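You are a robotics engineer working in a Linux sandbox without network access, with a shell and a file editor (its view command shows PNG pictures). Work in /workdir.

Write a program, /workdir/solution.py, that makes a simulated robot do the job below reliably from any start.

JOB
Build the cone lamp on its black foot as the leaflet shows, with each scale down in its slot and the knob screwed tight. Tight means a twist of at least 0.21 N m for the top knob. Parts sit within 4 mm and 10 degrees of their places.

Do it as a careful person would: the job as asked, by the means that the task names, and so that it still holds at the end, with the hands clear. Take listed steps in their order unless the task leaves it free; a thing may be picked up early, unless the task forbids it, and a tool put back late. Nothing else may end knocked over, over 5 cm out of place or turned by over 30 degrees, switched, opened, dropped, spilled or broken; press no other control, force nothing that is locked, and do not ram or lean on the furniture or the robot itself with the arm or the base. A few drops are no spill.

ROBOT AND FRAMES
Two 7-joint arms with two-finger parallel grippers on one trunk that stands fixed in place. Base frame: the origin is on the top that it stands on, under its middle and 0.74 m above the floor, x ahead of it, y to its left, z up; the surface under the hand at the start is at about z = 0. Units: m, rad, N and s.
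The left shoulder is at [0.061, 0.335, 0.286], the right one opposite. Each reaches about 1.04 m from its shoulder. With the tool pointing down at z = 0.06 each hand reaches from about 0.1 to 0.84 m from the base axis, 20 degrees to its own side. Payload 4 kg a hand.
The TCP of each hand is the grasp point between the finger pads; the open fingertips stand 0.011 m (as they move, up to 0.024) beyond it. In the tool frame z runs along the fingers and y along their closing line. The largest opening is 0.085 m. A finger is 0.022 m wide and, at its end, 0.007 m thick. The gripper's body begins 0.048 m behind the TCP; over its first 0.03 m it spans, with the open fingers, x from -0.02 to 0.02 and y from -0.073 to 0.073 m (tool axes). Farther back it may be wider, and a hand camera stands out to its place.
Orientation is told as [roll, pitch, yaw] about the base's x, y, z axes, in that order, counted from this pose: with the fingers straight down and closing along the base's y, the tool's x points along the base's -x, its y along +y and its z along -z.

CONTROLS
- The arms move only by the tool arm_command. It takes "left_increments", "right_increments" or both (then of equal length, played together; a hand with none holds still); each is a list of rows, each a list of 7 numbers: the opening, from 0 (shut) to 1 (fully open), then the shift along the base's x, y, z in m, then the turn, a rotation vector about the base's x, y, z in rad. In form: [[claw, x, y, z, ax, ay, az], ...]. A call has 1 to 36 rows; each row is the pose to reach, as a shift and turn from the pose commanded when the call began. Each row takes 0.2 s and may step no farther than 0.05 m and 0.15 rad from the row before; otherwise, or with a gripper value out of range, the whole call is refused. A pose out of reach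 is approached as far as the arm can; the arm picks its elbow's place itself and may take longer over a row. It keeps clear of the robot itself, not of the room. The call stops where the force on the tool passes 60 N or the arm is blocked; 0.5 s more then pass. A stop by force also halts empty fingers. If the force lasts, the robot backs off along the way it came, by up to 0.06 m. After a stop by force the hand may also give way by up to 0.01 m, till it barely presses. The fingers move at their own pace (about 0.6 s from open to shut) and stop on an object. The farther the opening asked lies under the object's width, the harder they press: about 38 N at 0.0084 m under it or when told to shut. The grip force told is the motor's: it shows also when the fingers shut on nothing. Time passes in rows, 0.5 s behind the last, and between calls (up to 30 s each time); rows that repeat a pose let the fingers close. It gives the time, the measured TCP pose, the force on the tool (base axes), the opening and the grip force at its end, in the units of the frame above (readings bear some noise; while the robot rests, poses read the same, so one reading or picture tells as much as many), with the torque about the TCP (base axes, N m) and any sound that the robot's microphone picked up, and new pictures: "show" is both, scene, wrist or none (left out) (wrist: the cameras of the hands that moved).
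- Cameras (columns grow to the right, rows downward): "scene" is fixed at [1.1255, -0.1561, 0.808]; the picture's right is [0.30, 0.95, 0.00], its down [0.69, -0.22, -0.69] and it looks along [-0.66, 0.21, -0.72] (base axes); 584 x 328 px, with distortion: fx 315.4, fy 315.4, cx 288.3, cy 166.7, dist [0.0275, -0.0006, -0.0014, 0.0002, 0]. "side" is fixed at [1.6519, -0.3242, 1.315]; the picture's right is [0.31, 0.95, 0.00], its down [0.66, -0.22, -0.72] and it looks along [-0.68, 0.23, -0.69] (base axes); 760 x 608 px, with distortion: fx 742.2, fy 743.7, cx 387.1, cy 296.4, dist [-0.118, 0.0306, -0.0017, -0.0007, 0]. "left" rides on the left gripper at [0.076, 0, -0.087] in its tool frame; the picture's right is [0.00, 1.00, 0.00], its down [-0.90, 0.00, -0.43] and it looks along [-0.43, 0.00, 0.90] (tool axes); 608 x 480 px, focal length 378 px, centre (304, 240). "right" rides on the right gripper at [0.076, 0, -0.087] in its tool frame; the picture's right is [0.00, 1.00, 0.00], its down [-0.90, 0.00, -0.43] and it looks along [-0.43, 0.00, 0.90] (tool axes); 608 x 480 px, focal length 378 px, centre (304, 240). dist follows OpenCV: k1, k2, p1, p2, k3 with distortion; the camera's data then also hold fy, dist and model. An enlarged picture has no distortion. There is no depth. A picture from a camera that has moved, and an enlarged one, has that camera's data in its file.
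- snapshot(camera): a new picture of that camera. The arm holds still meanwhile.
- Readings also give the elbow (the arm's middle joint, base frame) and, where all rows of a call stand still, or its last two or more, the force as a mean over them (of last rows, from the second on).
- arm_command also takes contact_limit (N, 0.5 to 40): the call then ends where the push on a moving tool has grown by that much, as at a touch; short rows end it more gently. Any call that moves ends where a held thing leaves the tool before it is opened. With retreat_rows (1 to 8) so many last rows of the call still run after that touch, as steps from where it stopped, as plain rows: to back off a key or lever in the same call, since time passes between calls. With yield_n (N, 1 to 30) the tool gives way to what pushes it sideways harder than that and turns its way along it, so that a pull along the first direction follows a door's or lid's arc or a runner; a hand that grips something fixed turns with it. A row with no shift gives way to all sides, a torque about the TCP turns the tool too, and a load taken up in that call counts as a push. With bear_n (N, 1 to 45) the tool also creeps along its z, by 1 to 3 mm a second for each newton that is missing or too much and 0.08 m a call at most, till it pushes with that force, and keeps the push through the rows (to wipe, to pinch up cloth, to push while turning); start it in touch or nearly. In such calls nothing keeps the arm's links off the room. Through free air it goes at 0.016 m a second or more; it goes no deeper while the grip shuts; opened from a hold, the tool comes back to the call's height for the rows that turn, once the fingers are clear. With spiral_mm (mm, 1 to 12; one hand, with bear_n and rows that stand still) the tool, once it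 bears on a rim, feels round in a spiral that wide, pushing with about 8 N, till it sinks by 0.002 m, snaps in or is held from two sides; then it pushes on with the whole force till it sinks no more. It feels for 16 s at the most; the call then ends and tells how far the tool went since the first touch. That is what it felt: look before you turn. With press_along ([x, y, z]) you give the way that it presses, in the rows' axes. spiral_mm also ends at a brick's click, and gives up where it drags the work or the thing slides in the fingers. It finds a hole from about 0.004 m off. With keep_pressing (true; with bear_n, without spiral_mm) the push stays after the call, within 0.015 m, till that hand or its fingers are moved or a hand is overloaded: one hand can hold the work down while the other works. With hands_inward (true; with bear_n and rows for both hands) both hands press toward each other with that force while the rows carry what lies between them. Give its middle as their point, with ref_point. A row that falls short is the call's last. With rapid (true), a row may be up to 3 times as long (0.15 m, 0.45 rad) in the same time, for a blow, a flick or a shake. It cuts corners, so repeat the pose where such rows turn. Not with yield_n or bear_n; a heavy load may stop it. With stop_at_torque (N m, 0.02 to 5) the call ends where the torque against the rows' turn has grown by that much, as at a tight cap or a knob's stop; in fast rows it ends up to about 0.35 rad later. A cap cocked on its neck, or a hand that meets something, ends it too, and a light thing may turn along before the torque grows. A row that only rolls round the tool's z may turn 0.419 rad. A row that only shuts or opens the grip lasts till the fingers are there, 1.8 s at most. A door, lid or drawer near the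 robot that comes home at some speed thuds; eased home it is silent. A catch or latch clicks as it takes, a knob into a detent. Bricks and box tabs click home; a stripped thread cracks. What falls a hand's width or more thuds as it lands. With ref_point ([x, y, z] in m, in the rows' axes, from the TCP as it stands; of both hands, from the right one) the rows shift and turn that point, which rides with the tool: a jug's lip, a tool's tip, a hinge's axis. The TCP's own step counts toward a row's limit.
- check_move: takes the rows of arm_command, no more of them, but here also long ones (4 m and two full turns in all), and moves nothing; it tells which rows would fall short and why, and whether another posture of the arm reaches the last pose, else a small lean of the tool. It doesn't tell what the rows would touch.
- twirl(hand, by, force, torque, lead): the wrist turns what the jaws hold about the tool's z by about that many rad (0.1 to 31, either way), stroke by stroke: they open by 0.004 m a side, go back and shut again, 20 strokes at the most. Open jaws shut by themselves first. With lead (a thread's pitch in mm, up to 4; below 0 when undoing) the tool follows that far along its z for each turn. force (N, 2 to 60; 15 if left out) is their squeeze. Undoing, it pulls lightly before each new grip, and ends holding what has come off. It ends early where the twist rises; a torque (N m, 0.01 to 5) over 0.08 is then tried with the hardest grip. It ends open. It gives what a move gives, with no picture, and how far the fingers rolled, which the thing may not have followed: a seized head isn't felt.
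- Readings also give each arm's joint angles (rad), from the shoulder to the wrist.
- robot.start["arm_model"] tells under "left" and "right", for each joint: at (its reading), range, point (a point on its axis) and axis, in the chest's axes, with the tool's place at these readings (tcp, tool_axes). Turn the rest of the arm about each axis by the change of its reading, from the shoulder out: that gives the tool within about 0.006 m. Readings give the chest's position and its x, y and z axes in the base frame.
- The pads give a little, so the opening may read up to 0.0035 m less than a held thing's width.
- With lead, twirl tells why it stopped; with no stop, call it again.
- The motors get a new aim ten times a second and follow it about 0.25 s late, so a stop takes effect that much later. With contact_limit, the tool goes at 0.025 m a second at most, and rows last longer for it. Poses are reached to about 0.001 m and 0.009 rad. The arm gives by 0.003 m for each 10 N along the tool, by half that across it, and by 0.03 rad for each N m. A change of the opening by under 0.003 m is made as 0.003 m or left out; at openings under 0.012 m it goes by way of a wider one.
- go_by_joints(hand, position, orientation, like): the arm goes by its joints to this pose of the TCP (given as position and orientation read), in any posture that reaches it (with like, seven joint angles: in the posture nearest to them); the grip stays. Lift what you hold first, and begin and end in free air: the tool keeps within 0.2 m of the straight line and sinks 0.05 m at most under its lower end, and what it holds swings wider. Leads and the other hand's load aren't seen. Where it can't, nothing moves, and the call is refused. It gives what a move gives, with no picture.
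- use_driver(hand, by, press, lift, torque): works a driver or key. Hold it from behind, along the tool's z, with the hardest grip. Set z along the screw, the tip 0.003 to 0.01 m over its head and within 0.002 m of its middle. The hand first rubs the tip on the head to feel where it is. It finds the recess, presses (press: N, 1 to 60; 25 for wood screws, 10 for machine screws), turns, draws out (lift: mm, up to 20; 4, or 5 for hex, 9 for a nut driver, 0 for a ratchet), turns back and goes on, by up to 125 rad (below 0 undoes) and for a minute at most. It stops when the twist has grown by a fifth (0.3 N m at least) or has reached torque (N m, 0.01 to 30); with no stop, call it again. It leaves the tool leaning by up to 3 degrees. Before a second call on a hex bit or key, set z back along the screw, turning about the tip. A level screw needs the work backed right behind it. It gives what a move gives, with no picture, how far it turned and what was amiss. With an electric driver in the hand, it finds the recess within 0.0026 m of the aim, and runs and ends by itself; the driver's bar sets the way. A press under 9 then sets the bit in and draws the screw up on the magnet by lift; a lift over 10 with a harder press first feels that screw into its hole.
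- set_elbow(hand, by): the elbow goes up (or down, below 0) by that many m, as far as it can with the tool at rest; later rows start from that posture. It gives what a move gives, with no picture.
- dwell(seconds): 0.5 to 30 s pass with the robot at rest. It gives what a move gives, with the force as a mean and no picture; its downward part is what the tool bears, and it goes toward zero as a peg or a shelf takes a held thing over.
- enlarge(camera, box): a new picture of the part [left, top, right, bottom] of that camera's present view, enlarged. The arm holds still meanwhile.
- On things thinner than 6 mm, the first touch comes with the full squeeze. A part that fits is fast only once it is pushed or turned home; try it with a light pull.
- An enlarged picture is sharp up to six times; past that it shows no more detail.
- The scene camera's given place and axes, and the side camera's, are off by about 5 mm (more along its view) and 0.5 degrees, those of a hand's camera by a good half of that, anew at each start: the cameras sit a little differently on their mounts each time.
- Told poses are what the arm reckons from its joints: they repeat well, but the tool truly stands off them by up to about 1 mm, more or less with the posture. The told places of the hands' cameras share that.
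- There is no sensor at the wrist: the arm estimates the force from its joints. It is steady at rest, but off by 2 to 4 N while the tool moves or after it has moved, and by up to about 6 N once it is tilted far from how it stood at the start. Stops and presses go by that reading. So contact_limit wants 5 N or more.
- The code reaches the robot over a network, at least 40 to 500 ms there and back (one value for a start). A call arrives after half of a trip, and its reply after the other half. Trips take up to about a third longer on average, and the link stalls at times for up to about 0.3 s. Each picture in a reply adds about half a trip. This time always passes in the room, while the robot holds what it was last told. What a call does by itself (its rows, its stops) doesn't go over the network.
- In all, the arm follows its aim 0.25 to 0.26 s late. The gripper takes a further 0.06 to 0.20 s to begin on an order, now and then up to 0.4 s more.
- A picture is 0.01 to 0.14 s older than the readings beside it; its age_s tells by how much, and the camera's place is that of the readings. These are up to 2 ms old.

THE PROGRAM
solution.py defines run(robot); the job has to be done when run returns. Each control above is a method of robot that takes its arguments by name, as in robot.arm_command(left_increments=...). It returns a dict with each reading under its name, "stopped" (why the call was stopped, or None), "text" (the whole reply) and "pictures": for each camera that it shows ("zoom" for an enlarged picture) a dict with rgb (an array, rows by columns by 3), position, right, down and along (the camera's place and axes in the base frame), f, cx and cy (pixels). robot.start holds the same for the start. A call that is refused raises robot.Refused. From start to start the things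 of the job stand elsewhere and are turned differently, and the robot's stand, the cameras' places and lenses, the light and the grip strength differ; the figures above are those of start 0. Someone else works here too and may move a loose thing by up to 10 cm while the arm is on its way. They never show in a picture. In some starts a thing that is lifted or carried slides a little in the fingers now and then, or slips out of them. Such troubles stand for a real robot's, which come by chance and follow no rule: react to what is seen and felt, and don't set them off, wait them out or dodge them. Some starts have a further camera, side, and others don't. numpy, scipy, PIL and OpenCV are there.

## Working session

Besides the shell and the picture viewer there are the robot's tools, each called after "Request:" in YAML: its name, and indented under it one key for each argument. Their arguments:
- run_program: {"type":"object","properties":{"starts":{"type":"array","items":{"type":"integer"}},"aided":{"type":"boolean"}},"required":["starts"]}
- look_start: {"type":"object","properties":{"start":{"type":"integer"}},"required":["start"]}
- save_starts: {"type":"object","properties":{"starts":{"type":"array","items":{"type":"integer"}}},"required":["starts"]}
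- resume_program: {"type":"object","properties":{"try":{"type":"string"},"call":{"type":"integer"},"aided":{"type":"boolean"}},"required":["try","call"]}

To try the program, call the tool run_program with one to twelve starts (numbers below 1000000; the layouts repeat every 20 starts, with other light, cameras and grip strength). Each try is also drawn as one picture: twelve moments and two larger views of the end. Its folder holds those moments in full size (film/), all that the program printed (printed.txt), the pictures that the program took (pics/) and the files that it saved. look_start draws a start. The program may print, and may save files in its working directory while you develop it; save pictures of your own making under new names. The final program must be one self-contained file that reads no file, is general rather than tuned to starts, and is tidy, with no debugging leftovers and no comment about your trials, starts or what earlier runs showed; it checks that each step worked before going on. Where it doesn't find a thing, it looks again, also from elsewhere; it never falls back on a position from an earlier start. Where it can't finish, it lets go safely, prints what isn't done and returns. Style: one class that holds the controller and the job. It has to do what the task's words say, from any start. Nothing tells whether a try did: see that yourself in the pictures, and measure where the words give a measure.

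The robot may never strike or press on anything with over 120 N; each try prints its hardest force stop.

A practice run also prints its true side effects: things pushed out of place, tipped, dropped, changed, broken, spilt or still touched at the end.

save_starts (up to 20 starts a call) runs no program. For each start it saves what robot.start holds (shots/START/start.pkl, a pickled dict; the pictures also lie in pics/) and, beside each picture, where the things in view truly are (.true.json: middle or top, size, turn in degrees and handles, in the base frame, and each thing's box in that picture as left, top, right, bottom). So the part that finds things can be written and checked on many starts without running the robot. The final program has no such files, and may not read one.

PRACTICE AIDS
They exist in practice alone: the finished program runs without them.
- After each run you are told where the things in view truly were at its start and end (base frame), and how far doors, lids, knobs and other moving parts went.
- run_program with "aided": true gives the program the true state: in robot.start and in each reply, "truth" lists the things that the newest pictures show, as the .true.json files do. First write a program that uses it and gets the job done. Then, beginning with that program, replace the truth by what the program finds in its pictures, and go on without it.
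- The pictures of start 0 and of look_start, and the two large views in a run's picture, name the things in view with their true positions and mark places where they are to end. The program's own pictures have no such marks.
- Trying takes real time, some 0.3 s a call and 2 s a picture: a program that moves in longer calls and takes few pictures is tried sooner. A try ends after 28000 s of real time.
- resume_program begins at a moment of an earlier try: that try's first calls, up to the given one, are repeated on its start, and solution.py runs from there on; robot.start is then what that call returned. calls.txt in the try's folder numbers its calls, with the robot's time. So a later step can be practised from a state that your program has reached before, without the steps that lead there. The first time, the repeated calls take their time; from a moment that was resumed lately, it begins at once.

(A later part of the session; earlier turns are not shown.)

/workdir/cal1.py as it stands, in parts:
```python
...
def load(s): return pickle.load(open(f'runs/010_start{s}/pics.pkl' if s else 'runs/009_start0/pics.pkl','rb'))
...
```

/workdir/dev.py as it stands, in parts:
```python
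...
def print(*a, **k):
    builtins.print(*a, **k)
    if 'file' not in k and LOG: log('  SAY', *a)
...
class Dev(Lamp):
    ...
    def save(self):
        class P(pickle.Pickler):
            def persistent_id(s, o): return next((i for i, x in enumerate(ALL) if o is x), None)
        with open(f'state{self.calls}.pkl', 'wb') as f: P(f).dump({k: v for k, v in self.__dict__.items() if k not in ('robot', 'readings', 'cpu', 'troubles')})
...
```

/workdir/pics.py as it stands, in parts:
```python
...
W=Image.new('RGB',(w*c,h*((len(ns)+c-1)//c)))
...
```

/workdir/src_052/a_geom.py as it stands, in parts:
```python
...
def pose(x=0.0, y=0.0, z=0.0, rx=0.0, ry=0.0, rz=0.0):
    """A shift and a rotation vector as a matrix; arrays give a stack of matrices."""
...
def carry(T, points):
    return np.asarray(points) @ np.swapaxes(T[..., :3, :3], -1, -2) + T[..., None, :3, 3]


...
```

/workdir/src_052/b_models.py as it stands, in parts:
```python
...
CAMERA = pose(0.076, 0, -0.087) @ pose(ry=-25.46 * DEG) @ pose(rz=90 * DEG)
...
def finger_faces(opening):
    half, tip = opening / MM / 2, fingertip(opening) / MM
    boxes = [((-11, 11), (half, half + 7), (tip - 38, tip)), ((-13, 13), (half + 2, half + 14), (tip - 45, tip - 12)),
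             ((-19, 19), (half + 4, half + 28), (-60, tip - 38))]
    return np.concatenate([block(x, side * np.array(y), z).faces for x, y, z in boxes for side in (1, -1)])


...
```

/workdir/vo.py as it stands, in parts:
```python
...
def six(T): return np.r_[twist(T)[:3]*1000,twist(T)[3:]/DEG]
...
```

Request:
run_program:
  starts: [162,164,167,168,170,171,175,179,181,192,193,197]

```text
start 162: the program ran to its end; ended at 1216 s after 654 calls; force stops 0; side effects: none; picture: runs/053_start162/film.png
truly, at the start (base frame, m): light sleeve middle [0.541, 0.059, 0.052], turned 26.0 degrees; large lamp ring middle [0.651, -0.064, 0.029], turned 135.0 degrees; large veneer scale middle [0.743, -0.135, 0.069], turned 135.0 degrees; large veneer scale middle [0.673, -0.206, 0.069], turned 135.0 degrees; large veneer scale middle [0.602, -0.277, 0.069], turned 135.0 degrees; large veneer scale middle [0.791, -0.183, 0.069], turned -45.0 degrees; large veneer scale middle [0.72, -0.253, 0.069], turned -45.0 degrees; large veneer scale middle [0.65, -0.324, 0.069], turned -45.0 degrees; medium lamp ring middle [0.52, -0.18, 0.027], turned 50.0 degrees; medium veneer scale middle [0.28, 0.328, 0.078], turned 135.0 degrees; medium veneer scale middle [0.209, 0.258, 0.078], turned 135.0 degrees; medium veneer scale middle [0.138, 0.187, 0.078], turned 135.0 degrees; medium veneer scale middle [0.335, 0.273, 0.078], turned -45.0 degrees; medium veneer scale middle [0.265, 0.202, 0.078], turned -45.0 degrees; medium veneer scale middle [0.194, 0.131, 0.078], turned -45.0 degrees; small lamp ring middle [0.537, 0.158, 0.014], turned 51.0 degrees
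truly, at the end (base frame, m): light sleeve middle [0.439, -0.028, 0.071], turned 21.0 degrees; large lamp ring middle [0.439, -0.028, 0.134], turned -164.0 degrees; large veneer scale middle [0.377, -0.046, 0.092], turned -164.0 degrees; large veneer scale middle [0.455, 0.033, 0.092], turned 76.0 degrees; large veneer scale middle [0.484, -0.073, 0.092], turned -45.0 degrees; large veneer scale middle [0.393, 0.016, 0.092], turned 136.0 degrees; large veneer scale middle [0.423, -0.09, 0.092], turned -104.0 degrees; large veneer scale middle [0.5, -0.011, 0.092], turned 15.0 degrees; medium lamp ring middle [0.439, -0.028, 0.171], turned 15.0 degrees; medium veneer scale middle [0.382, -0.012, 0.141], turned 165.0 degrees; medium veneer scale middle [0.396, -0.069, 0.141], turned -136.0 degrees; medium veneer scale middle [0.454, -0.085, 0.141], turned -75.0 degrees; medium veneer scale middle [0.496, -0.043, 0.141], turned -15.0 degrees; medium veneer scale middle [0.424, 0.029, 0.141], turned 104.0 degrees; medium veneer scale middle [0.48, 0.014, 0.141], turned 45.0 degrees; small lamp ring middle [0.439, -0.028, 0.194], turned 135.0 degrees
The lamp is built and the knob is tight.

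start 164: the program ran to its end; ended at 1327 s after 652 calls; force stops 0; side effects: none; picture: runs/053_start164/film.png
truly, at the start (base frame, m): light sleeve middle [0.601, 0.028, 0.052], turned 135.0 degrees; large lamp ring middle [0.679, -0.038, 0.029], turned 123.0 degrees; large veneer scale middle [0.743, -0.135, 0.069], turned 135.0 degrees; large veneer scale middle [0.673, -0.206, 0.069], turned 135.0 degrees; large veneer scale middle [0.602, -0.277, 0.069], turned 135.0 degrees; large veneer scale middle [0.791, -0.183, 0.069], turned -45.0 degrees; large veneer scale middle [0.72, -0.253, 0.069], turned -45.0 degrees; large veneer scale middle [0.65, -0.324, 0.069], turned -45.0 degrees; medium lamp ring middle [0.52, -0.158, 0.027], turned -97.0 degrees; medium veneer scale middle [0.28, 0.328, 0.078], turned 135.0 degrees; medium veneer scale middle [0.209, 0.258, 0.078], turned 135.0 degrees; medium veneer scale middle [0.138, 0.187, 0.078], turned 135.0 degrees; medium veneer scale middle [0.335, 0.273, 0.078], turned -45.0 degrees; medium veneer scale middle [0.265, 0.202, 0.078], turned -45.0 degrees; medium veneer scale middle [0.194, 0.131, 0.078], turned -45.0 degrees; small lamp ring middle [0.565, 0.117, 0.014], turned -59.0 degrees
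truly, at the end (base frame, m): light sleeve middle [0.439, -0.029, 0.071], turned 110.0 degrees; large lamp ring middle [0.439, -0.028, 0.134], turned 75.0 degrees; large veneer scale middle [0.377, -0.045, 0.092], turned -165.0 degrees; large veneer scale middle [0.5, -0.012, 0.092], turned 14.0 degrees; large veneer scale middle [0.456, 0.033, 0.092], turned 75.0 degrees; large veneer scale middle [0.394, 0.016, 0.092], turned 136.0 degrees; large veneer scale middle [0.422, -0.09, 0.092], turned -106.0 degrees; large veneer scale middle [0.484, -0.073, 0.092], turned -44.0 degrees; medium lamp ring middle [0.439, -0.028, 0.171], turned -167.0 degrees; medium veneer scale middle [0.495, -0.046, 0.141], turned -17.0 degrees; medium veneer scale middle [0.452, -0.086, 0.141], turned -78.0 degrees; medium veneer scale middle [0.395, -0.068, 0.141], turned -138.0 degrees; medium veneer scale middle [0.382, -0.011, 0.141], turned 163.0 degrees; medium veneer scale middle [0.426, 0.029, 0.141], turned 102.0 degrees; medium veneer scale middle [0.482, 0.012, 0.141], turned 44.0 degrees; small lamp ring middle [0.439, -0.028, 0.194], turned -105.0 degrees
The lamp is built and the knob is tight.

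start 167: the program ran to its end; ended at 1247 s after 658 calls; force stops 0; side effects: none; picture: runs/053_start167/film.png
truly, at the start (base frame, m): light sleeve middle [0.479, 0.223, 0.052], turned -56.0 degrees; large lamp ring middle [0.625, -0.112, 0.029], turned -37.0 degrees; large veneer scale middle [0.743, -0.135, 0.069], turned 135.0 degrees; large veneer scale middle [0.673, -0.206, 0.069], turned 135.0 degrees; large veneer scale middle [0.602, -0.277, 0.069], turned 135.0 degrees; large veneer scale middle [0.791, -0.183, 0.069], turned -45.0 degrees; large veneer scale middle [0.72, -0.253, 0.069], turned -45.0 degrees; large veneer scale middle [0.65, -0.324, 0.069], turned -45.0 degrees; medium lamp ring middle [0.504, -0.189, 0.027], turned 150.0 degrees; medium veneer scale middle [0.28, 0.328, 0.078], turned 135.0 degrees; medium veneer scale middle [0.209, 0.258, 0.078], turned 135.0 degrees; medium veneer scale middle [0.138, 0.187, 0.078], turned 135.0 degrees; medium veneer scale middle [0.335, 0.273, 0.078], turned -45.0 degrees; medium veneer scale middle [0.265, 0.202, 0.078], turned -45.0 degrees; medium veneer scale middle [0.194, 0.131, 0.078], turned -45.0 degrees; small lamp ring middle [0.556, 0.055, 0.014], turned -167.0 degrees
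truly, at the end (base frame, m): light sleeve middle [0.439, -0.028, 0.071], turned -62.0 degrees; large lamp ring middle [0.439, -0.028, 0.134], turned 17.0 degrees; large veneer scale middle [0.378, -0.046, 0.092], turned -163.0 degrees; large veneer scale middle [0.5, -0.01, 0.092], turned 16.0 degrees; large veneer scale middle [0.453, 0.034, 0.092], turned 77.0 degrees; large veneer scale middle [0.393, 0.016, 0.092], turned 137.0 degrees; large veneer scale middle [0.424, -0.09, 0.092], turned -103.0 degrees; large veneer scale middle [0.485, -0.072, 0.092], turned -44.0 degrees; medium lamp ring middle [0.438, -0.028, 0.171], turned 135.0 degrees; medium veneer scale middle [0.381, -0.013, 0.141], turned 166.0 degrees; medium veneer scale middle [0.481, 0.014, 0.141], turned 45.0 degrees; medium veneer scale middle [0.495, -0.044, 0.141], turned -16.0 degrees; medium veneer scale middle [0.453, -0.085, 0.141], turned -76.0 degrees; medium veneer scale middle [0.397, -0.07, 0.141], turned -135.0 degrees; medium veneer scale middle [0.422, 0.029, 0.141], turned 107.0 degrees; small lamp ring middle [0.438, -0.028, 0.194], turned -105.0 degrees
The lamp is built and the knob is tight.

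start 168: the program ran to its end; ended at 1327 s after 652 calls; force stops 0; side effects: none; picture: runs/053_start168/film.png
truly, at the start (base frame, m): light sleeve middle [0.507, 0.039, 0.052], turned -45.0 degrees; large lamp ring middle [0.651, -0.064, 0.029], turned 135.0 degrees; large veneer scale middle [0.743, -0.135, 0.069], turned 135.0 degrees; large veneer scale middle [0.673, -0.206, 0.069], turned 135.0 degrees; large veneer scale middle [0.602, -0.277, 0.069], turned 135.0 degrees; large veneer scale middle [0.791, -0.183, 0.069], turned -45.0 degrees; large veneer scale middle [0.72, -0.253, 0.069], turned -45.0 degrees; large veneer scale middle [0.65, -0.324, 0.069], turned -45.0 degrees; medium lamp ring middle [0.511, -0.213, 0.027], turned -160.0 degrees; medium veneer scale middle [0.28, 0.328, 0.078], turned 135.0 degrees; medium veneer scale middle [0.209, 0.258, 0.078], turned 135.0 degrees; medium veneer scale middle [0.138, 0.187, 0.078], turned 135.0 degrees; medium veneer scale middle [0.335, 0.273, 0.078], turned -45.0 degrees; medium veneer scale middle [0.265, 0.202, 0.078], turned -45.0 degrees; medium veneer scale middle [0.194, 0.131, 0.078], turned -45.0 degrees; small lamp ring middle [0.627, 0.1, 0.011], turned 98.0 degrees
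truly, at the end (base frame, m): light sleeve middle [0.438, -0.029, 0.071], turned -42.0 degrees; large lamp ring middle [0.438, -0.029, 0.134], turned -165.0 degrees; large veneer scale middle [0.377, -0.045, 0.092], turned -165.0 degrees; large veneer scale middle [0.483, -0.074, 0.092], turned -45.0 degrees; large veneer scale middle [0.455, 0.033, 0.092], turned 75.0 degrees; large veneer scale middle [0.393, 0.016, 0.092], turned 136.0 degrees; large veneer scale middle [0.5, -0.012, 0.092], turned 16.0 degrees; large veneer scale middle [0.421, -0.09, 0.092], turned -107.0 degrees; medium lamp ring middle [0.438, -0.029, 0.171], turned 135.0 degrees; medium veneer scale middle [0.454, -0.086, 0.141], turned -75.0 degrees; medium veneer scale middle [0.396, -0.07, 0.141], turned -136.0 degrees; medium veneer scale middle [0.496, -0.044, 0.141], turned -15.0 degrees; medium veneer scale middle [0.381, -0.013, 0.141], turned 165.0 degrees; medium veneer scale middle [0.423, 0.028, 0.141], turned 105.0 degrees; medium veneer scale middle [0.48, 0.013, 0.141], turned 46.0 degrees; small lamp ring middle [0.439, -0.029, 0.194], turned 134.0 degrees
The lamp is built and the knob is tight.

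start 170: the program ran to its end; ended at 1195 s after 650 calls; force stops 0; side effects: none; picture: runs/053_start170/film.png
truly, at the start (base frame, m): light sleeve middle [0.543, 0.033, 0.052], turned 27.0 degrees; large lamp ring middle [0.651, -0.064, 0.029], turned 135.0 degrees; large veneer scale middle [0.743, -0.135, 0.069], turned 135.0 degrees; large veneer scale middle [0.673, -0.206, 0.069], turned 135.0 degrees; large veneer scale middle [0.602, -0.277, 0.069], turned 135.0 degrees; large veneer scale middle [0.791, -0.183, 0.069], turned -45.0 degrees; large veneer scale middle [0.72, -0.254, 0.069], turned -45.0 degrees; large veneer scale middle [0.65, -0.324, 0.069], turned -45.0 degrees; medium lamp ring middle [0.511, -0.173, 0.027], turned 36.0 degrees; medium veneer scale middle [0.28, 0.328, 0.078], turned 135.0 degrees; medium veneer scale middle [0.209, 0.258, 0.078], turned 135.0 degrees; medium veneer scale middle [0.138, 0.187, 0.078], turned 135.0 degrees; medium veneer scale middle [0.335, 0.273, 0.078], turned -45.0 degrees; medium veneer scale middle [0.265, 0.202, 0.078], turned -45.0 degrees; medium veneer scale middle [0.194, 0.131, 0.078], turned -45.0 degrees; small lamp ring middle [0.602, 0.124, 0.011], turned 139.0 degrees
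truly, at the end (base frame, m): light sleeve middle [0.438, -0.028, 0.071], turned 31.0 degrees; large lamp ring middle [0.439, -0.028, 0.134], turned -165.0 degrees; large veneer scale middle [0.377, -0.045, 0.092], turned -165.0 degrees; large veneer scale middle [0.455, 0.033, 0.092], turned 75.0 degrees; large veneer scale middle [0.5, -0.012, 0.092], turned 15.0 degrees; large veneer scale middle [0.394, 0.017, 0.092], turned 135.0 degrees; large veneer scale middle [0.483, -0.073, 0.092], turned -45.0 degrees; large veneer scale middle [0.422, -0.089, 0.092], turned -105.0 degrees; medium lamp ring middle [0.439, -0.028, 0.171], turned 13.0 degrees; medium veneer scale middle [0.382, -0.012, 0.141], turned 163.0 degrees; medium veneer scale middle [0.452, -0.086, 0.141], turned -77.0 degrees; medium veneer scale middle [0.481, 0.012, 0.141], turned 43.0 degrees; medium veneer scale middle [0.495, -0.045, 0.141], turned -17.0 degrees; medium veneer scale middle [0.396, -0.069, 0.141], turned -136.0 degrees; medium veneer scale middle [0.425, 0.029, 0.141], turned 104.0 degrees; small lamp ring middle [0.439, -0.028, 0.194], turned 135.0 degrees
The lamp is built and the knob is tight.

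start 171: the program ran to its end; ended at 1483 s after 709 calls; force stops 0; side effects: none; picture: runs/053_start171/film.png
truly, at the start (base frame, m): light sleeve middle [0.564, -0.01, 0.052], turned -106.0 degrees; large lamp ring middle [0.651, -0.064, 0.029], turned 135.0 degrees; large veneer scale middle [0.743, -0.135, 0.069], turned 135.0 degrees; large veneer scale middle [0.673, -0.206, 0.069], turned 135.0 degrees; large veneer scale middle [0.602, -0.277, 0.069], turned 135.0 degrees; large veneer scale middle [0.791, -0.183, 0.069], turned -45.0 degrees; large veneer scale middle [0.72, -0.253, 0.069], turned -45.0 degrees; large veneer scale middle [0.65, -0.324, 0.069], turned -45.0 degrees; medium lamp ring middle [0.516, -0.216, 0.027], turned 140.0 degrees; medium veneer scale middle [0.28, 0.328, 0.078], turned 135.0 degrees; medium veneer scale middle [0.209, 0.258, 0.078], turned 135.0 degrees; medium veneer scale middle [0.138, 0.187, 0.078], turned 135.0 degrees; medium veneer scale middle [0.335, 0.273, 0.078], turned -45.0 degrees; medium veneer scale middle [0.265, 0.202, 0.078], turned -45.0 degrees; medium veneer scale middle [0.194, 0.131, 0.078], turned -45.0 degrees; small lamp ring middle [0.6, 0.07, 0.014], turned -171.0 degrees
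truly, at the end (base frame, m): light sleeve middle [0.439, -0.028, 0.071], turned -127.0 degrees; large lamp ring middle [0.439, -0.028, 0.134], turned -167.0 degrees; large veneer scale middle [0.377, -0.043, 0.092], turned -167.0 degrees; large veneer scale middle [0.457, 0.032, 0.092], turned 73.0 degrees; large veneer scale middle [0.482, -0.075, 0.092], turned -47.0 degrees; large veneer scale middle [0.395, 0.018, 0.092], turned 135.0 degrees; large veneer scale middle [0.421, -0.089, 0.092], turned -106.0 degrees; large veneer scale middle [0.501, -0.014, 0.092], turned 13.0 degrees; medium lamp ring middle [0.439, -0.028, 0.171], turned 76.0 degrees; medium veneer scale middle [0.496, -0.042, 0.141], turned -14.0 degrees; medium veneer scale middle [0.398, -0.07, 0.141], turned -135.0 degrees; medium veneer scale middle [0.455, -0.085, 0.141], turned -74.0 degrees; medium veneer scale middle [0.381, -0.014, 0.141], turned 165.0 degrees; medium veneer scale middle [0.48, 0.015, 0.141], turned 47.0 degrees; medium veneer scale middle [0.422, 0.029, 0.141], turned 106.0 degrees; small lamp ring middle [0.439, -0.028, 0.194], turned -105.0 degrees
The lamp is built and the knob is tight.

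start 175: the program ran to its end; ended at 1192 s after 650 calls; force stops 0; side effects: none; picture: runs/053_start175/film.png
truly, at the start (base frame, m): light sleeve middle [0.61, 0.09, 0.052], turned 43.0 degrees; large lamp ring middle [0.639, -0.039, 0.029], turned 16.0 degrees; large veneer scale middle [0.743, -0.135, 0.069], turned 135.0 degrees; large veneer scale middle [0.673, -0.206, 0.069], turned 135.0 degrees; large veneer scale middle [0.602, -0.277, 0.069], turned 135.0 degrees; large veneer scale middle [0.791, -0.183, 0.069], turned -45.0 degrees; large veneer scale middle [0.72, -0.253, 0.069], turned -45.0 degrees; large veneer scale middle [0.65, -0.324, 0.069], turned -45.0 degrees; medium lamp ring middle [0.509, -0.165, 0.027], turned -101.0 degrees; medium veneer scale middle [0.28, 0.328, 0.078], turned 135.0 degrees; medium veneer scale middle [0.209, 0.258, 0.078], turned 135.0 degrees; medium veneer scale middle [0.138, 0.187, 0.078], turned 135.0 degrees; medium veneer scale middle [0.335, 0.273, 0.078], turned -45.0 degrees; medium veneer scale middle [0.265, 0.202, 0.078], turned -45.0 degrees; medium veneer scale middle [0.194, 0.131, 0.078], turned -45.0 degrees; small lamp ring middle [0.387, 0.315, 0.014], turned 11.0 degrees
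truly, at the end (base frame, m): light sleeve middle [0.439, -0.028, 0.071], turned 32.0 degrees; large lamp ring middle [0.439, -0.029, 0.134], turned 75.0 degrees; large veneer scale middle [0.377, -0.045, 0.092], turned -165.0 degrees; large veneer scale middle [0.484, -0.073, 0.092], turned -44.0 degrees; large veneer scale middle [0.455, 0.033, 0.092], turned 75.0 degrees; large veneer scale middle [0.394, 0.017, 0.092], turned 134.0 degrees; large veneer scale middle [0.422, -0.09, 0.092], turned -105.0 degrees; large veneer scale middle [0.5, -0.011, 0.092], turned 16.0 degrees; medium lamp ring middle [0.439, -0.028, 0.171], turned -166.0 degrees; medium veneer scale middle [0.382, -0.011, 0.141], turned 162.0 degrees; medium veneer scale middle [0.396, -0.069, 0.141], turned -136.0 degrees; medium veneer scale middle [0.453, -0.086, 0.141], turned -76.0 degrees; medium veneer scale middle [0.496, -0.044, 0.141], turned -15.0 degrees; medium veneer scale middle [0.424, 0.029, 0.141], turned 105.0 degrees; medium veneer scale middle [0.481, 0.013, 0.141], turned 45.0 degrees; small lamp ring middle [0.438, -0.028, 0.194], turned -105.0 degrees
The lamp is built and the knob is tight.

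start 179: the program ran to its end; ended at 1196 s after 661 calls; force stops 0; side effects: none; picture: runs/053_start179/film.png
truly, at the start (base frame, m): light sleeve middle [0.346, -0.073, 0.052], turned -142.0 degrees; large lamp ring middle [0.651, -0.064, 0.029], turned 135.0 degrees; large veneer scale middle [0.743, -0.135, 0.069], turned 135.0 degrees; large veneer scale middle [0.673, -0.206, 0.069], turned 135.0 degrees; large veneer scale middle [0.602, -0.277, 0.069], turned 135.0 degrees; large veneer scale middle [0.791, -0.183, 0.069], turned -45.0 degrees; large veneer scale middle [0.72, -0.253, 0.069], turned -45.0 degrees; large veneer scale middle [0.65, -0.324, 0.069], turned -45.0 degrees; medium lamp ring middle [0.487, -0.177, 0.027], turned 110.0 degrees; medium veneer scale middle [0.28, 0.328, 0.078], turned 135.0 degrees; medium veneer scale middle [0.209, 0.258, 0.078], turned 135.0 degrees; medium veneer scale middle [0.138, 0.187, 0.078], turned 135.0 degrees; medium veneer scale middle [0.335, 0.273, 0.078], turned -45.0 degrees; medium veneer scale middle [0.265, 0.202, 0.078], turned -45.0 degrees; medium veneer scale middle [0.194, 0.131, 0.078], turned -45.0 degrees; small lamp ring middle [0.553, 0.151, 0.014], turned -74.0 degrees
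truly, at the end (base frame, m): light sleeve middle [0.438, -0.028, 0.071], turned -171.0 degrees; large lamp ring middle [0.439, -0.028, 0.134], turned -165.0 degrees; large veneer scale middle [0.377, -0.045, 0.092], turned -164.0 degrees; large veneer scale middle [0.455, 0.034, 0.092], turned 75.0 degrees; large veneer scale middle [0.484, -0.073, 0.092], turned -45.0 degrees; large veneer scale middle [0.394, 0.017, 0.092], turned 135.0 degrees; large veneer scale middle [0.5, -0.012, 0.092], turned 15.0 degrees; large veneer scale middle [0.422, -0.09, 0.092], turned -104.0 degrees; medium lamp ring middle [0.439, -0.028, 0.171], turned 75.0 degrees; medium veneer scale middle [0.382, -0.012, 0.141], turned 163.0 degrees; medium veneer scale middle [0.397, -0.07, 0.141], turned -135.0 degrees; medium veneer scale middle [0.455, -0.085, 0.141], turned -73.0 degrees; medium veneer scale middle [0.496, -0.043, 0.141], turned -15.0 degrees; medium veneer scale middle [0.424, 0.029, 0.141], turned 104.0 degrees; medium veneer scale middle [0.481, 0.013, 0.141], turned 42.0 degrees; small lamp ring middle [0.438, -0.028, 0.194], turned 14.0 degrees
The lamp is built and the knob is tight.

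start 181: the program ran to its end; ended at 1218 s after 650 calls; force stops 0; side effects: none; picture: runs/053_start181/film.png
truly, at the start (base frame, m): light sleeve middle [0.688, 0.098, 0.016], turned -45.0 degrees; large lamp ring middle [0.651, -0.064, 0.029], turned 135.0 degrees; large veneer scale middle [0.743, -0.135, 0.069], turned 135.0 degrees; large veneer scale middle [0.673, -0.206, 0.069], turned 135.0 degrees; large veneer scale middle [0.602, -0.277, 0.069], turned 135.0 degrees; large veneer scale middle [0.791, -0.183, 0.069], turned -45.0 degrees; large veneer scale middle [0.72, -0.253, 0.069], turned -45.0 degrees; large veneer scale middle [0.65, -0.324, 0.069], turned -45.0 degrees; medium lamp ring middle [0.53, -0.202, 0.027], turned -100.0 degrees; medium veneer scale middle [0.28, 0.328, 0.078], turned 135.0 degrees; medium veneer scale middle [0.209, 0.258, 0.078], turned 135.0 degrees; medium veneer scale middle [0.138, 0.187, 0.078], turned 135.0 degrees; medium veneer scale middle [0.335, 0.273, 0.078], turned -45.0 degrees; medium veneer scale middle [0.265, 0.202, 0.078], turned -45.0 degrees; medium veneer scale middle [0.194, 0.131, 0.078], turned -45.0 degrees; small lamp ring middle [0.588, 0.096, 0.014], turned 151.0 degrees
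truly, at the end (base frame, m): light sleeve middle [0.438, -0.028, 0.071], turned -51.0 degrees; large lamp ring middle [0.438, -0.028, 0.134], turned -164.0 degrees; large veneer scale middle [0.377, -0.046, 0.092], turned -164.0 degrees; large veneer scale middle [0.5, -0.011, 0.092], turned 16.0 degrees; large veneer scale middle [0.454, 0.034, 0.092], turned 76.0 degrees; large veneer scale middle [0.393, 0.017, 0.092], turned 133.0 degrees; large veneer scale middle [0.423, -0.09, 0.092], turned -104.0 degrees; large veneer scale middle [0.485, -0.072, 0.092], turned -42.0 degrees; medium lamp ring middle [0.439, -0.028, 0.171], turned -166.0 degrees; medium veneer scale middle [0.495, -0.044, 0.141], turned -16.0 degrees; medium veneer scale middle [0.453, -0.085, 0.141], turned -76.0 degrees; medium veneer scale middle [0.396, -0.069, 0.141], turned -136.0 degrees; medium veneer scale middle [0.382, -0.011, 0.141], turned 164.0 degrees; medium veneer scale middle [0.424, 0.03, 0.141], turned 104.0 degrees; medium veneer scale middle [0.481, 0.013, 0.141], turned 45.0 degrees; small lamp ring middle [0.439, -0.028, 0.194], turned 134.0 degrees
The lamp is built and the knob is tight.

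start 192: the program ran to its end; ended at 1357 s after 657 calls; force stops 0; side effects: none; picture: runs/053_start192/film.png
truly, at the start (base frame, m): light sleeve middle [0.599, 0.026, 0.052], turned -148.0 degrees; large lamp ring middle [0.65, -0.081, 0.029], turned 117.0 degrees; large veneer scale middle [0.708, -0.17, 0.069], turned 135.0 degrees; large veneer scale middle [0.637, -0.241, 0.069], turned 135.0 degrees; large veneer scale middle [0.567, -0.312, 0.069], turned 135.0 degrees; large veneer scale middle [0.756, -0.218, 0.069], turned -45.0 degrees; large veneer scale middle [0.685, -0.289, 0.069], turned -45.0 degrees; large veneer scale middle [0.614, -0.36, 0.069], turned -45.0 degrees; medium lamp ring middle [0.547, -0.176, 0.027], turned -60.0 degrees; medium veneer scale middle [0.244, 0.293, 0.078], turned 135.0 degrees; medium veneer scale middle [0.174, 0.222, 0.078], turned 135.0 degrees; medium veneer scale middle [0.103, 0.151, 0.078], turned 135.0 degrees; medium veneer scale middle [0.3, 0.238, 0.078], turned -45.0 degrees; medium veneer scale middle [0.229, 0.167, 0.078], turned -45.0 degrees; medium veneer scale middle [0.158, 0.096, 0.078], turned -45.0 degrees; small lamp ring middle [0.513, 0.046, 0.014], turned 135.0 degrees
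truly, at the end (base frame, m): light sleeve middle [0.402, -0.063, 0.072], turned -167.0 degrees; large lamp ring middle [0.403, -0.063, 0.134], turned -165.0 degrees; large veneer scale middle [0.342, -0.08, 0.092], turned -164.0 degrees; large veneer scale middle [0.419, -0.001, 0.092], turned 75.0 degrees; large veneer scale middle [0.448, -0.108, 0.092], turned -44.0 degrees; large veneer scale middle [0.465, -0.046, 0.092], turned 15.0 degrees; large veneer scale middle [0.358, -0.018, 0.092], turned 133.0 degrees; large veneer scale middle [0.387, -0.125, 0.092], turned -105.0 degrees; medium lamp ring middle [0.403, -0.063, 0.171], turned -47.0 degrees; medium veneer scale middle [0.347, -0.046, 0.141], turned 163.0 degrees; medium veneer scale middle [0.39, -0.005, 0.141], turned 102.0 degrees; medium veneer scale middle [0.359, -0.103, 0.141], turned -139.0 degrees; medium veneer scale middle [0.46, -0.08, 0.141], turned -16.0 degrees; medium veneer scale middle [0.446, -0.023, 0.141], turned 44.0 degrees; medium veneer scale middle [0.416, -0.121, 0.141], turned -78.0 degrees; small lamp ring middle [0.403, -0.063, 0.194], turned 14.0 degrees
The lamp is built and the knob is tight.

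start 193: the program ran to its end; ended at 1646 s after 780 calls; force stops 0; side effects: none; picture: runs/053_start193/film.png
truly, at the start (base frame, m): light sleeve middle [0.635, 0.069, 0.052], turned -137.0 degrees; large lamp ring middle [0.651, -0.064, 0.029], turned 135.0 degrees; large veneer scale middle [0.743, -0.135, 0.069], turned 135.0 degrees; large veneer scale middle [0.673, -0.206, 0.069], turned 135.0 degrees; large veneer scale middle [0.602, -0.277, 0.069], turned 135.0 degrees; large veneer scale middle [0.791, -0.183, 0.069], turned -45.0 degrees; large veneer scale middle [0.72, -0.253, 0.069], turned -45.0 degrees; large veneer scale middle [0.65, -0.324, 0.069], turned -45.0 degrees; medium lamp ring middle [0.541, -0.173, 0.027], turned 135.0 degrees; medium veneer scale middle [0.28, 0.328, 0.078], turned 135.0 degrees; medium veneer scale middle [0.209, 0.258, 0.078], turned 135.0 degrees; medium veneer scale middle [0.138, 0.187, 0.078], turned 135.0 degrees; medium veneer scale middle [0.335, 0.273, 0.078], turned -45.0 degrees; medium veneer scale middle [0.265, 0.202, 0.078], turned -45.0 degrees; medium veneer scale middle [0.194, 0.131, 0.078], turned -45.0 degrees; small lamp ring middle [0.409, 0.124, 0.014], turned 113.0 degrees
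truly, at the end (base frame, m): light sleeve middle [0.439, -0.029, 0.071], turned -151.0 degrees; large lamp ring middle [0.439, -0.028, 0.134], turned -166.0 degrees; large veneer scale middle [0.377, -0.044, 0.092], turned -164.0 degrees; large veneer scale middle [0.501, -0.012, 0.092], turned 14.0 degrees; large veneer scale middle [0.456, 0.033, 0.092], turned 74.0 degrees; large veneer scale middle [0.394, 0.017, 0.092], turned 134.0 degrees; large veneer scale middle [0.483, -0.074, 0.092], turned -46.0 degrees; large veneer scale middle [0.422, -0.089, 0.092], turned -106.0 degrees; medium lamp ring middle [0.439, -0.028, 0.171], turned 74.0 degrees; medium veneer scale middle [0.496, -0.044, 0.141], turned -16.0 degrees; medium veneer scale middle [0.481, 0.013, 0.141], turned 45.0 degrees; medium veneer scale middle [0.424, 0.029, 0.141], turned 104.0 degrees; medium veneer scale middle [0.382, -0.013, 0.141], turned 164.0 degrees; medium veneer scale middle [0.454, -0.085, 0.141], turned -76.0 degrees; medium veneer scale middle [0.397, -0.07, 0.141], turned -134.0 degrees; small lamp ring middle [0.439, -0.028, 0.194], turned 15.0 degrees
Trying again: the knob doesn't show in the fingers.
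The lamp is built and the knob is tight.

start 197: the program ran to its end; ended at 1509 s after 765 calls; force stops 0; side effects: none; picture: runs/053_start197/film.png
truly, at the start (base frame, m): light sleeve middle [0.54, 0.013, 0.052], turned 175.0 degrees; large lamp ring middle [0.651, -0.064, 0.029], turned 135.0 degrees; large veneer scale middle [0.743, -0.135, 0.069], turned 135.0 degrees; large veneer scale middle [0.673, -0.206, 0.069], turned 135.0 degrees; large veneer scale middle [0.602, -0.277, 0.069], turned 135.0 degrees; large veneer scale middle [0.791, -0.183, 0.069], turned -45.0 degrees; large veneer scale middle [0.72, -0.253, 0.069], turned -45.0 degrees; large veneer scale middle [0.65, -0.324, 0.069], turned -45.0 degrees; medium lamp ring middle [0.572, -0.165, 0.027], turned -56.0 degrees; medium veneer scale middle [0.28, 0.328, 0.078], turned 135.0 degrees; medium veneer scale middle [0.209, 0.258, 0.078], turned 135.0 degrees; medium veneer scale middle [0.138, 0.187, 0.078], turned 135.0 degrees; medium veneer scale middle [0.335, 0.273, 0.078], turned -45.0 degrees; medium veneer scale middle [0.265, 0.202, 0.078], turned -45.0 degrees; medium veneer scale middle [0.194, 0.131, 0.078], turned -45.0 degrees; small lamp ring middle [0.329, 0.053, 0.014], turned 64.0 degrees
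truly, at the end (base frame, m): light sleeve middle [0.439, -0.028, 0.071], turned 171.0 degrees; large lamp ring middle [0.439, -0.028, 0.134], turned -163.0 degrees; large veneer scale middle [0.378, -0.047, 0.092], turned -163.0 degrees; large veneer scale middle [0.485, -0.072, 0.092], turned -44.0 degrees; large veneer scale middle [0.453, 0.034, 0.092], turned 77.0 degrees; large veneer scale middle [0.392, 0.015, 0.092], turned 137.0 degrees; large veneer scale middle [0.5, -0.01, 0.092], turned 16.0 degrees; large veneer scale middle [0.424, -0.09, 0.092], turned -103.0 degrees; medium lamp ring middle [0.438, -0.028, 0.171], turned -105.0 degrees; medium veneer scale middle [0.454, -0.085, 0.141], turned -75.0 degrees; medium veneer scale middle [0.496, -0.044, 0.141], turned -15.0 degrees; medium veneer scale middle [0.481, 0.013, 0.141], turned 45.0 degrees; medium veneer scale middle [0.382, -0.013, 0.141], turned 165.0 degrees; medium veneer scale middle [0.397, -0.07, 0.141], turned -135.0 degrees; medium veneer scale middle [0.424, 0.029, 0.141], turned 105.0 degrees; small lamp ring middle [0.439, -0.028, 0.194], turned 134.0 degrees
The lamp is built and the knob is tight.
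```

```bash
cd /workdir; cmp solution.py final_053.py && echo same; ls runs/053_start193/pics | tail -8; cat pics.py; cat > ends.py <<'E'
import sys,glob,numpy as np
from PIL import Image, ImageDraw
runs=sorted(glob.glob(f'runs/{sys.argv[1]}_*')); W=Image.new('RGB',(4*400,200*((len(runs)+3)//4)))
for i,d in enumerate(runs):
    a=Image.open(sorted(glob.glob(d+'/film/*.png'))[-1]).convert('RGB'); w,h=a.size
    a=a.crop((int(w*.36),int(h*.40),int(w*.36+h*.32),int(h*.72))).resize((200,200),Image.LANCZOS)
    b=Image.open(sorted(glob.glob(d+'/pics/*.png'))[-1]).convert('RGB').resize((200,200),Image.LANCZOS)
    W.paste(a,(i%4*400,i//4*200)); W.paste(b,(i%4*400+200,i//4*200)); ImageDraw.Draw(W).text((i%4*400+3,i//4*200+3),d.split('start')[1],fill=(0,255,255))
Image.fromarray((255*(np.array(W)/255.)**.7).astype(np.uint8)).save('v/a.png')
E
python ends.py 053
```

```text
same
813_zoom.json
813_zoom.png
823_zoom.json
823_zoom.png
833_zoom.json
833_zoom.png
840_zoom.json
840_zoom.png
import sys,glob,numpy as np,cv2
from PIL import Image
d=glob.glob(f'/workdir/runs/{sys.argv[1]}*')[0]; c=int(sys.argv[2]); ns=sys.argv[3:]
w,h=1500//c,1200//c
W=Image.new('RGB',(w*c,h*((len(ns)+c-1)//c)))
for i,n in enumerate(ns):
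    f=sorted(glob.glob(f'{d}/pics/{int(n):03d}_*.png'))[0]
    a=(255*(np.array(Image.open(f).convert('RGB'))/255.)**0.7).astype(np.uint8); im=Image.fromarray(a); im.thumbnail((w,h)); a=np.array(im)
    cv2.putText(a,n,(3,14),0,.5,(0,255,255),1,cv2.LINE_AA); W.paste(Image.fromarray(a),(i%c*w,i//c*h))
W.save('/workdir/v/a.png')
```

View /workdir/v/a.png

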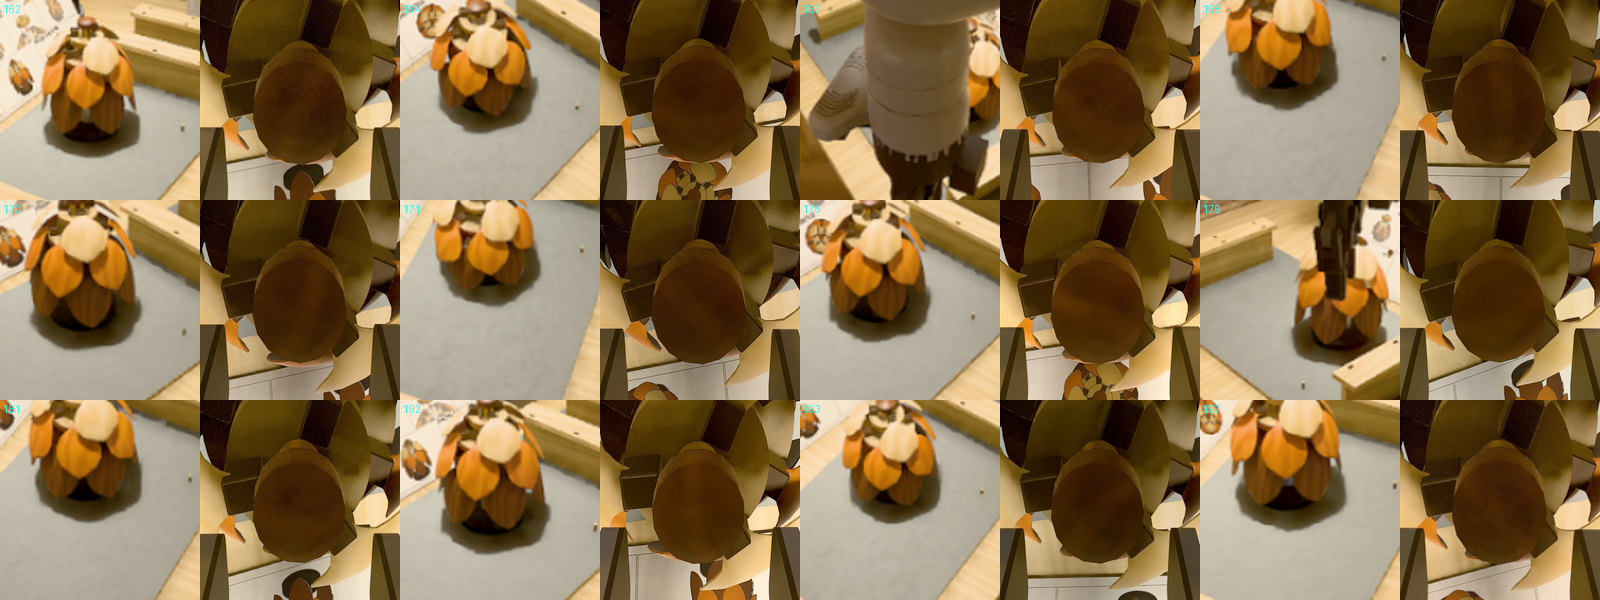

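```bash
cd /workdir && ls runs/053_start193/pics/*.png | xargs -n1 basename | tr '\n' ' '
```

```text
000_left.png 000_right.png 000_scene.png 000_side.png 015_left.png 020_left.png 029_right.png 034_zoom.png 039_zoom.png 044_zoom.png 049_zoom.png 054_zoom.png 060_right.png 070_zoom.png 075_zoom.png 083_zoom.png 088_zoom.png 092_zoom.png 099_left.png 109_zoom.png 117_zoom.png 134_zoom.png 146_zoom.png 158_zoom.png 171_zoom.png 178_zoom.png 180_zoom.png 192_zoom.png 201_zoom.png 203_zoom.png 213_zoom.png 219_zoom.png 221_zoom.png 236_zoom.png 252_zoom.png 261_zoom.png 262_zoom.png 275_zoom.png 284_zoom.png 294_zoom.png 295_zoom.png 306_zoom.png 311_zoom.png 321_zoom.png 332_zoom.png 337_zoom.png 346_zoom.png 357_zoom.png 362_zoom.png 372_zoom.png 382_zoom.png 386_zoom.png 396_zoom.png 406_zoom.png 414_zoom.png 423_zoom.png 433_zoom.png 440_zoom.png 447_zoom.png 457_zoom.png 469_zoom.png 479_zoom.png 483_zoom.png 484_zoom.png 489_zoom.png 498_zoom.png 499_zoom.png 510_zoom.png 519_zoom.png 529_zoom.png 539_zoom.png 543_zoom.png 554_zoom.png 564_zoom.png 570_zoom.png 580_zoom.png 590_zoom.png 594_zoom.png 603_zoom.png 610_zoom.png 620_zoom.png 626_zoom.png 635_zoom.png 646_zoom.png 652_zoom.png 664_zoom.png 675_zoom.png 680_zoom.png 681_zoom.png 685_zoom.png 694_zoom.png 695_zoom.png 705_zoom.png 709_zoom.png 719_zoom.png 729_zoom.png 733_zoom.png 742_zoom.png 752_zoom.png 761_zoom.png 772_zoom.png 782_zoom.png 786_zoom.png 787_zoom.png 792_zoom.png 803_zoom.png 804_zoom.png 813_zoom.png 823_zoom.png 833_zoom.png 840_zoom.png 
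```

```bash
cd /workdir && python pics.py 053_start193 4 146 158 171 178 180 192 201 203 213 219 221 236; sed -n 120,200p runs/053_start193/calls.txt | grep -v arm_command | tr '\n' ';'; sed -n '/^hand_over/,/^thread/p' runs/052_start173/log.txt | cut -c1-170
```

```text
128 274.5 s enlarge;139 299.2 s enlarge;145 311.9 s enlarge;147 314.4 s enlarge;158 342.2 s enlarge;166 361.0 s enlarge;168 363.3 s enlarge;177 383.0 s enlarge;182 391.5 s enlarge;184 394.0 s enlarge;198 423.2 s enlarge;hand_over knob #121 t=223 cpu=38
    locate knob v20 [ 0.  -0.8  2.6 -2.3  1.4 -0.2] share 0.56 n 151
    feel #128 True off [ 0.2  0.1 -0.5] F [ 0.9 -2.8  0.2] M [ 4.   1.3 -0.1]
    grip True w 17.5 f 22.9 F [-0.2 -1.8  0. ]
    feel #130 True off [ 0.2 -0.2  0.2] F [-0.5 -1.  -2.8] M [ 2.  -0.3 -2.2]
    refine held v21 [ 0.2  0.3 -0.6  0.   0.6 -0. ] share 0.64 n 120
    locate held v21 [ 0.8  0.4 -1.6  0.2  0.1 -0. ] share 0.69 n 118
    locate held v21 [-4.2 -0.1  4.   0.8 -3.2 -0. ] share 0.40 n 105
    locate held v21 [ 0.9  0.4 -1.4  0.2 -8.4 -0. ] share 0.69 n 118
    locate held v21 [-3.2 -0.   3.5  0.8  5.  -0.1] share 0.40 n 104
    locate held v21 [ -0.1   0.3  -0.4   0.1 -15.5  -0.1] share 0.59 n 120
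    locate knob v22 [ 2.1 -1.4  0.1 -0.1 -2.3 -0.3] share 0.83 n 118
    locate knob v23 [0.1 0.2 0.  0.1 0.2 0.3] share 0.80 n 123
    feel #144 True off [-0.2 -0.3 -0.3] F [6.3 4.3 3.8] M [-5.  -5.5  8.5]
    grip True w 31.3 f 25.3 F [6.2 3.4 3. ]
    refine held v24 [-0.3  0.1  0.2 -0.  -0.2  0.1] share 0.77 n 120
    locate held v24 [-0.4  0.1  0.2 -0.  -0.2  0.1] share 0.77 n 119
    locate held v24 [-0.3  0.1  0.3 -0.   8.4  0.1] share 0.77 n 119
    locate held v24 [-0.4  0.1  0.2 -0.  -8.8  0.1] share 0.77 n 119
    locate held v24 [ 2.9  0.  -3.8  0.4  4.7 -0.3] share 0.47 n 108
    locate held v24 [ -0.4   0.1   0.1  -0.1 -17.4   0.1] share 0.77 n 120
    feel #158 True off [0.1 0.3 2.8] F [-1.3 -2.2  6.3] M [0.6 0.5 1.4]
    feel #159 True off [0.1 0.2 0. ] F [ 0.1 -1.7  0.1] M [ 1.2 -0.4  1.4]
    feel #161 True off [-0.2 -0.   0.6] F [-0.9 -1.5 -0.8] M [ 3.2 -2.5 -1.6]
   plan knob at [ 453.1 -156.     9.8] yaw -44.9 lean 0.1: right cost 1.2 tool lean 15 lift [ 0.  0. 45.] posture [0.5 0.6 1.2]
thread sleeve #162 t=304 cpu=43
```

View /workdir/v/a.png

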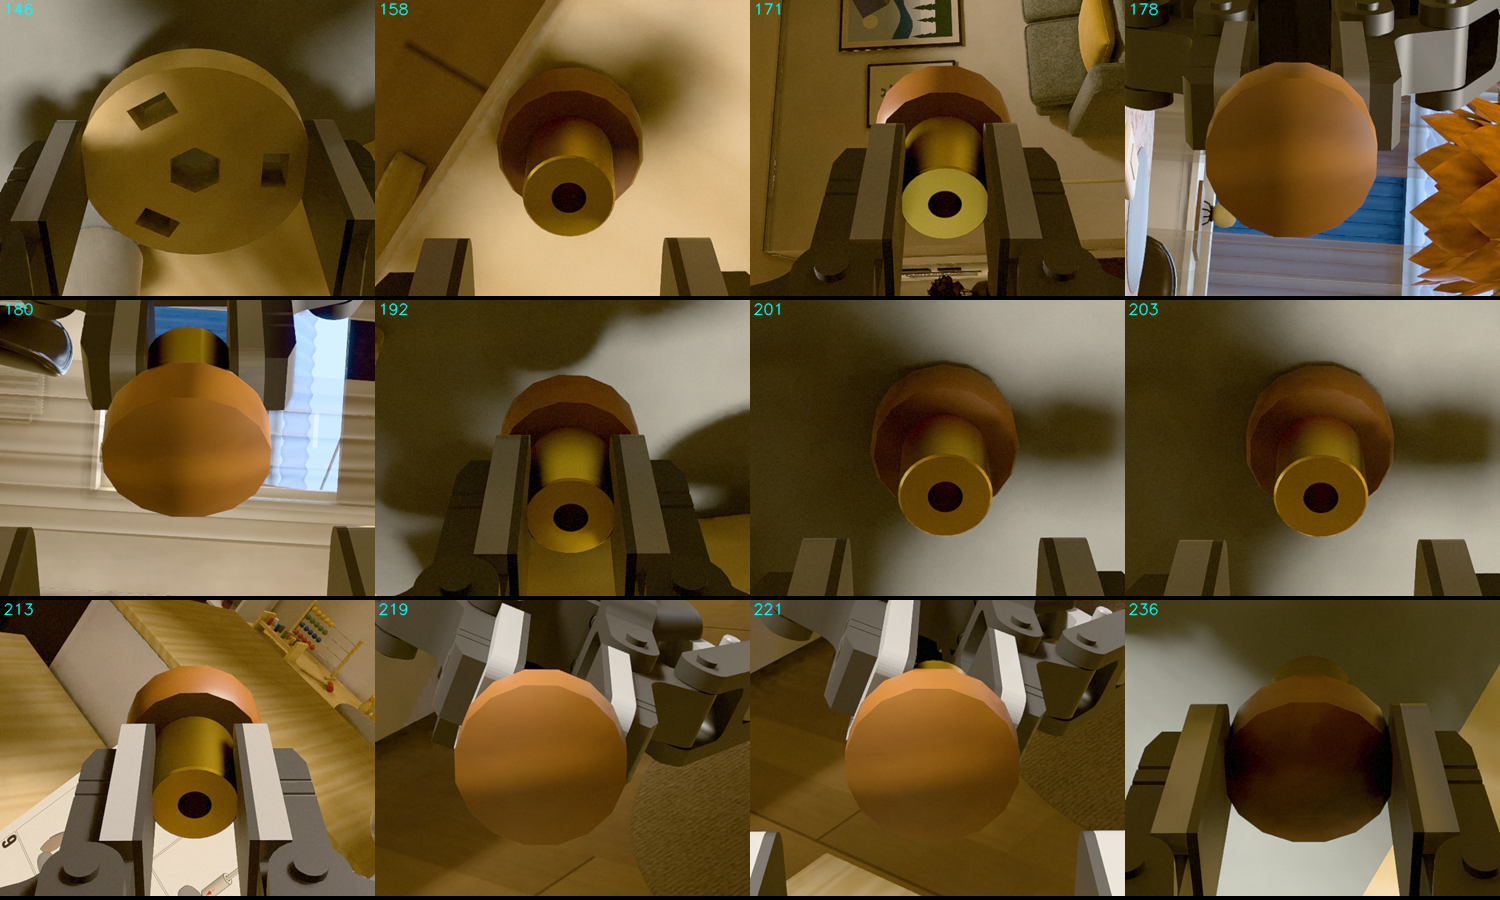

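```bash
cd /workdir && cat runs/053_start193/pics/178_zoom.json | head -c 700; cat > t51.py <<'E'
from vo import *
import json
def P(run,n):
    f=glob.glob(f'runs/{run}/pics/{n}_*.png')[0]; j=json.load(open(f[:-3]+'json')); j=j.get('camera',j) if isinstance(j.get('camera'),dict) else j
    T=pose(*j['position']); T[:3,:3]=Rotation.from_matrix(np.c_[j['right'],j['down'],j['along']]).as_matrix(); rgb=np.array(Image.open(f).convert('RGB'))
    return Record(rgb=rgb,T=T,f=j['f'],centre=np.array([j['cx'],j['cy']])-.5,slopes={},root=cv2.GaussianBlur(np.sqrt(rgb.astype(np.float32)+8),(0,0),.8),fingers=carry(T@inv(CAMERA),finger_faces(.0425)))
if __name__=='__main__':
  for a,b in ((178,180),(219,221)):
    A,B=(P('053_start193',n).T@inv(CAMERA) for n in (a,b)); print(a,b,six(inv(A)@B))
E
python t51.py
```

```text
{"position": [0.329, -0.2346, 0.4217], "right": [-0.0698, 0.0293, 0.9971], "down": [0.8723, -0.4831, 0.0752], "along": [0.4839, 0.8751, 0.0082], "f": 2017.6, "cx": 298.7, "cy": 426.7, "age_s": 0.05}178 180 [ 19.37   0.48  62.82   0.66 -15.64   0.38]
219 221 [-1.16 -1.52 63.94 -0.67  1.12  0.3 ]
```

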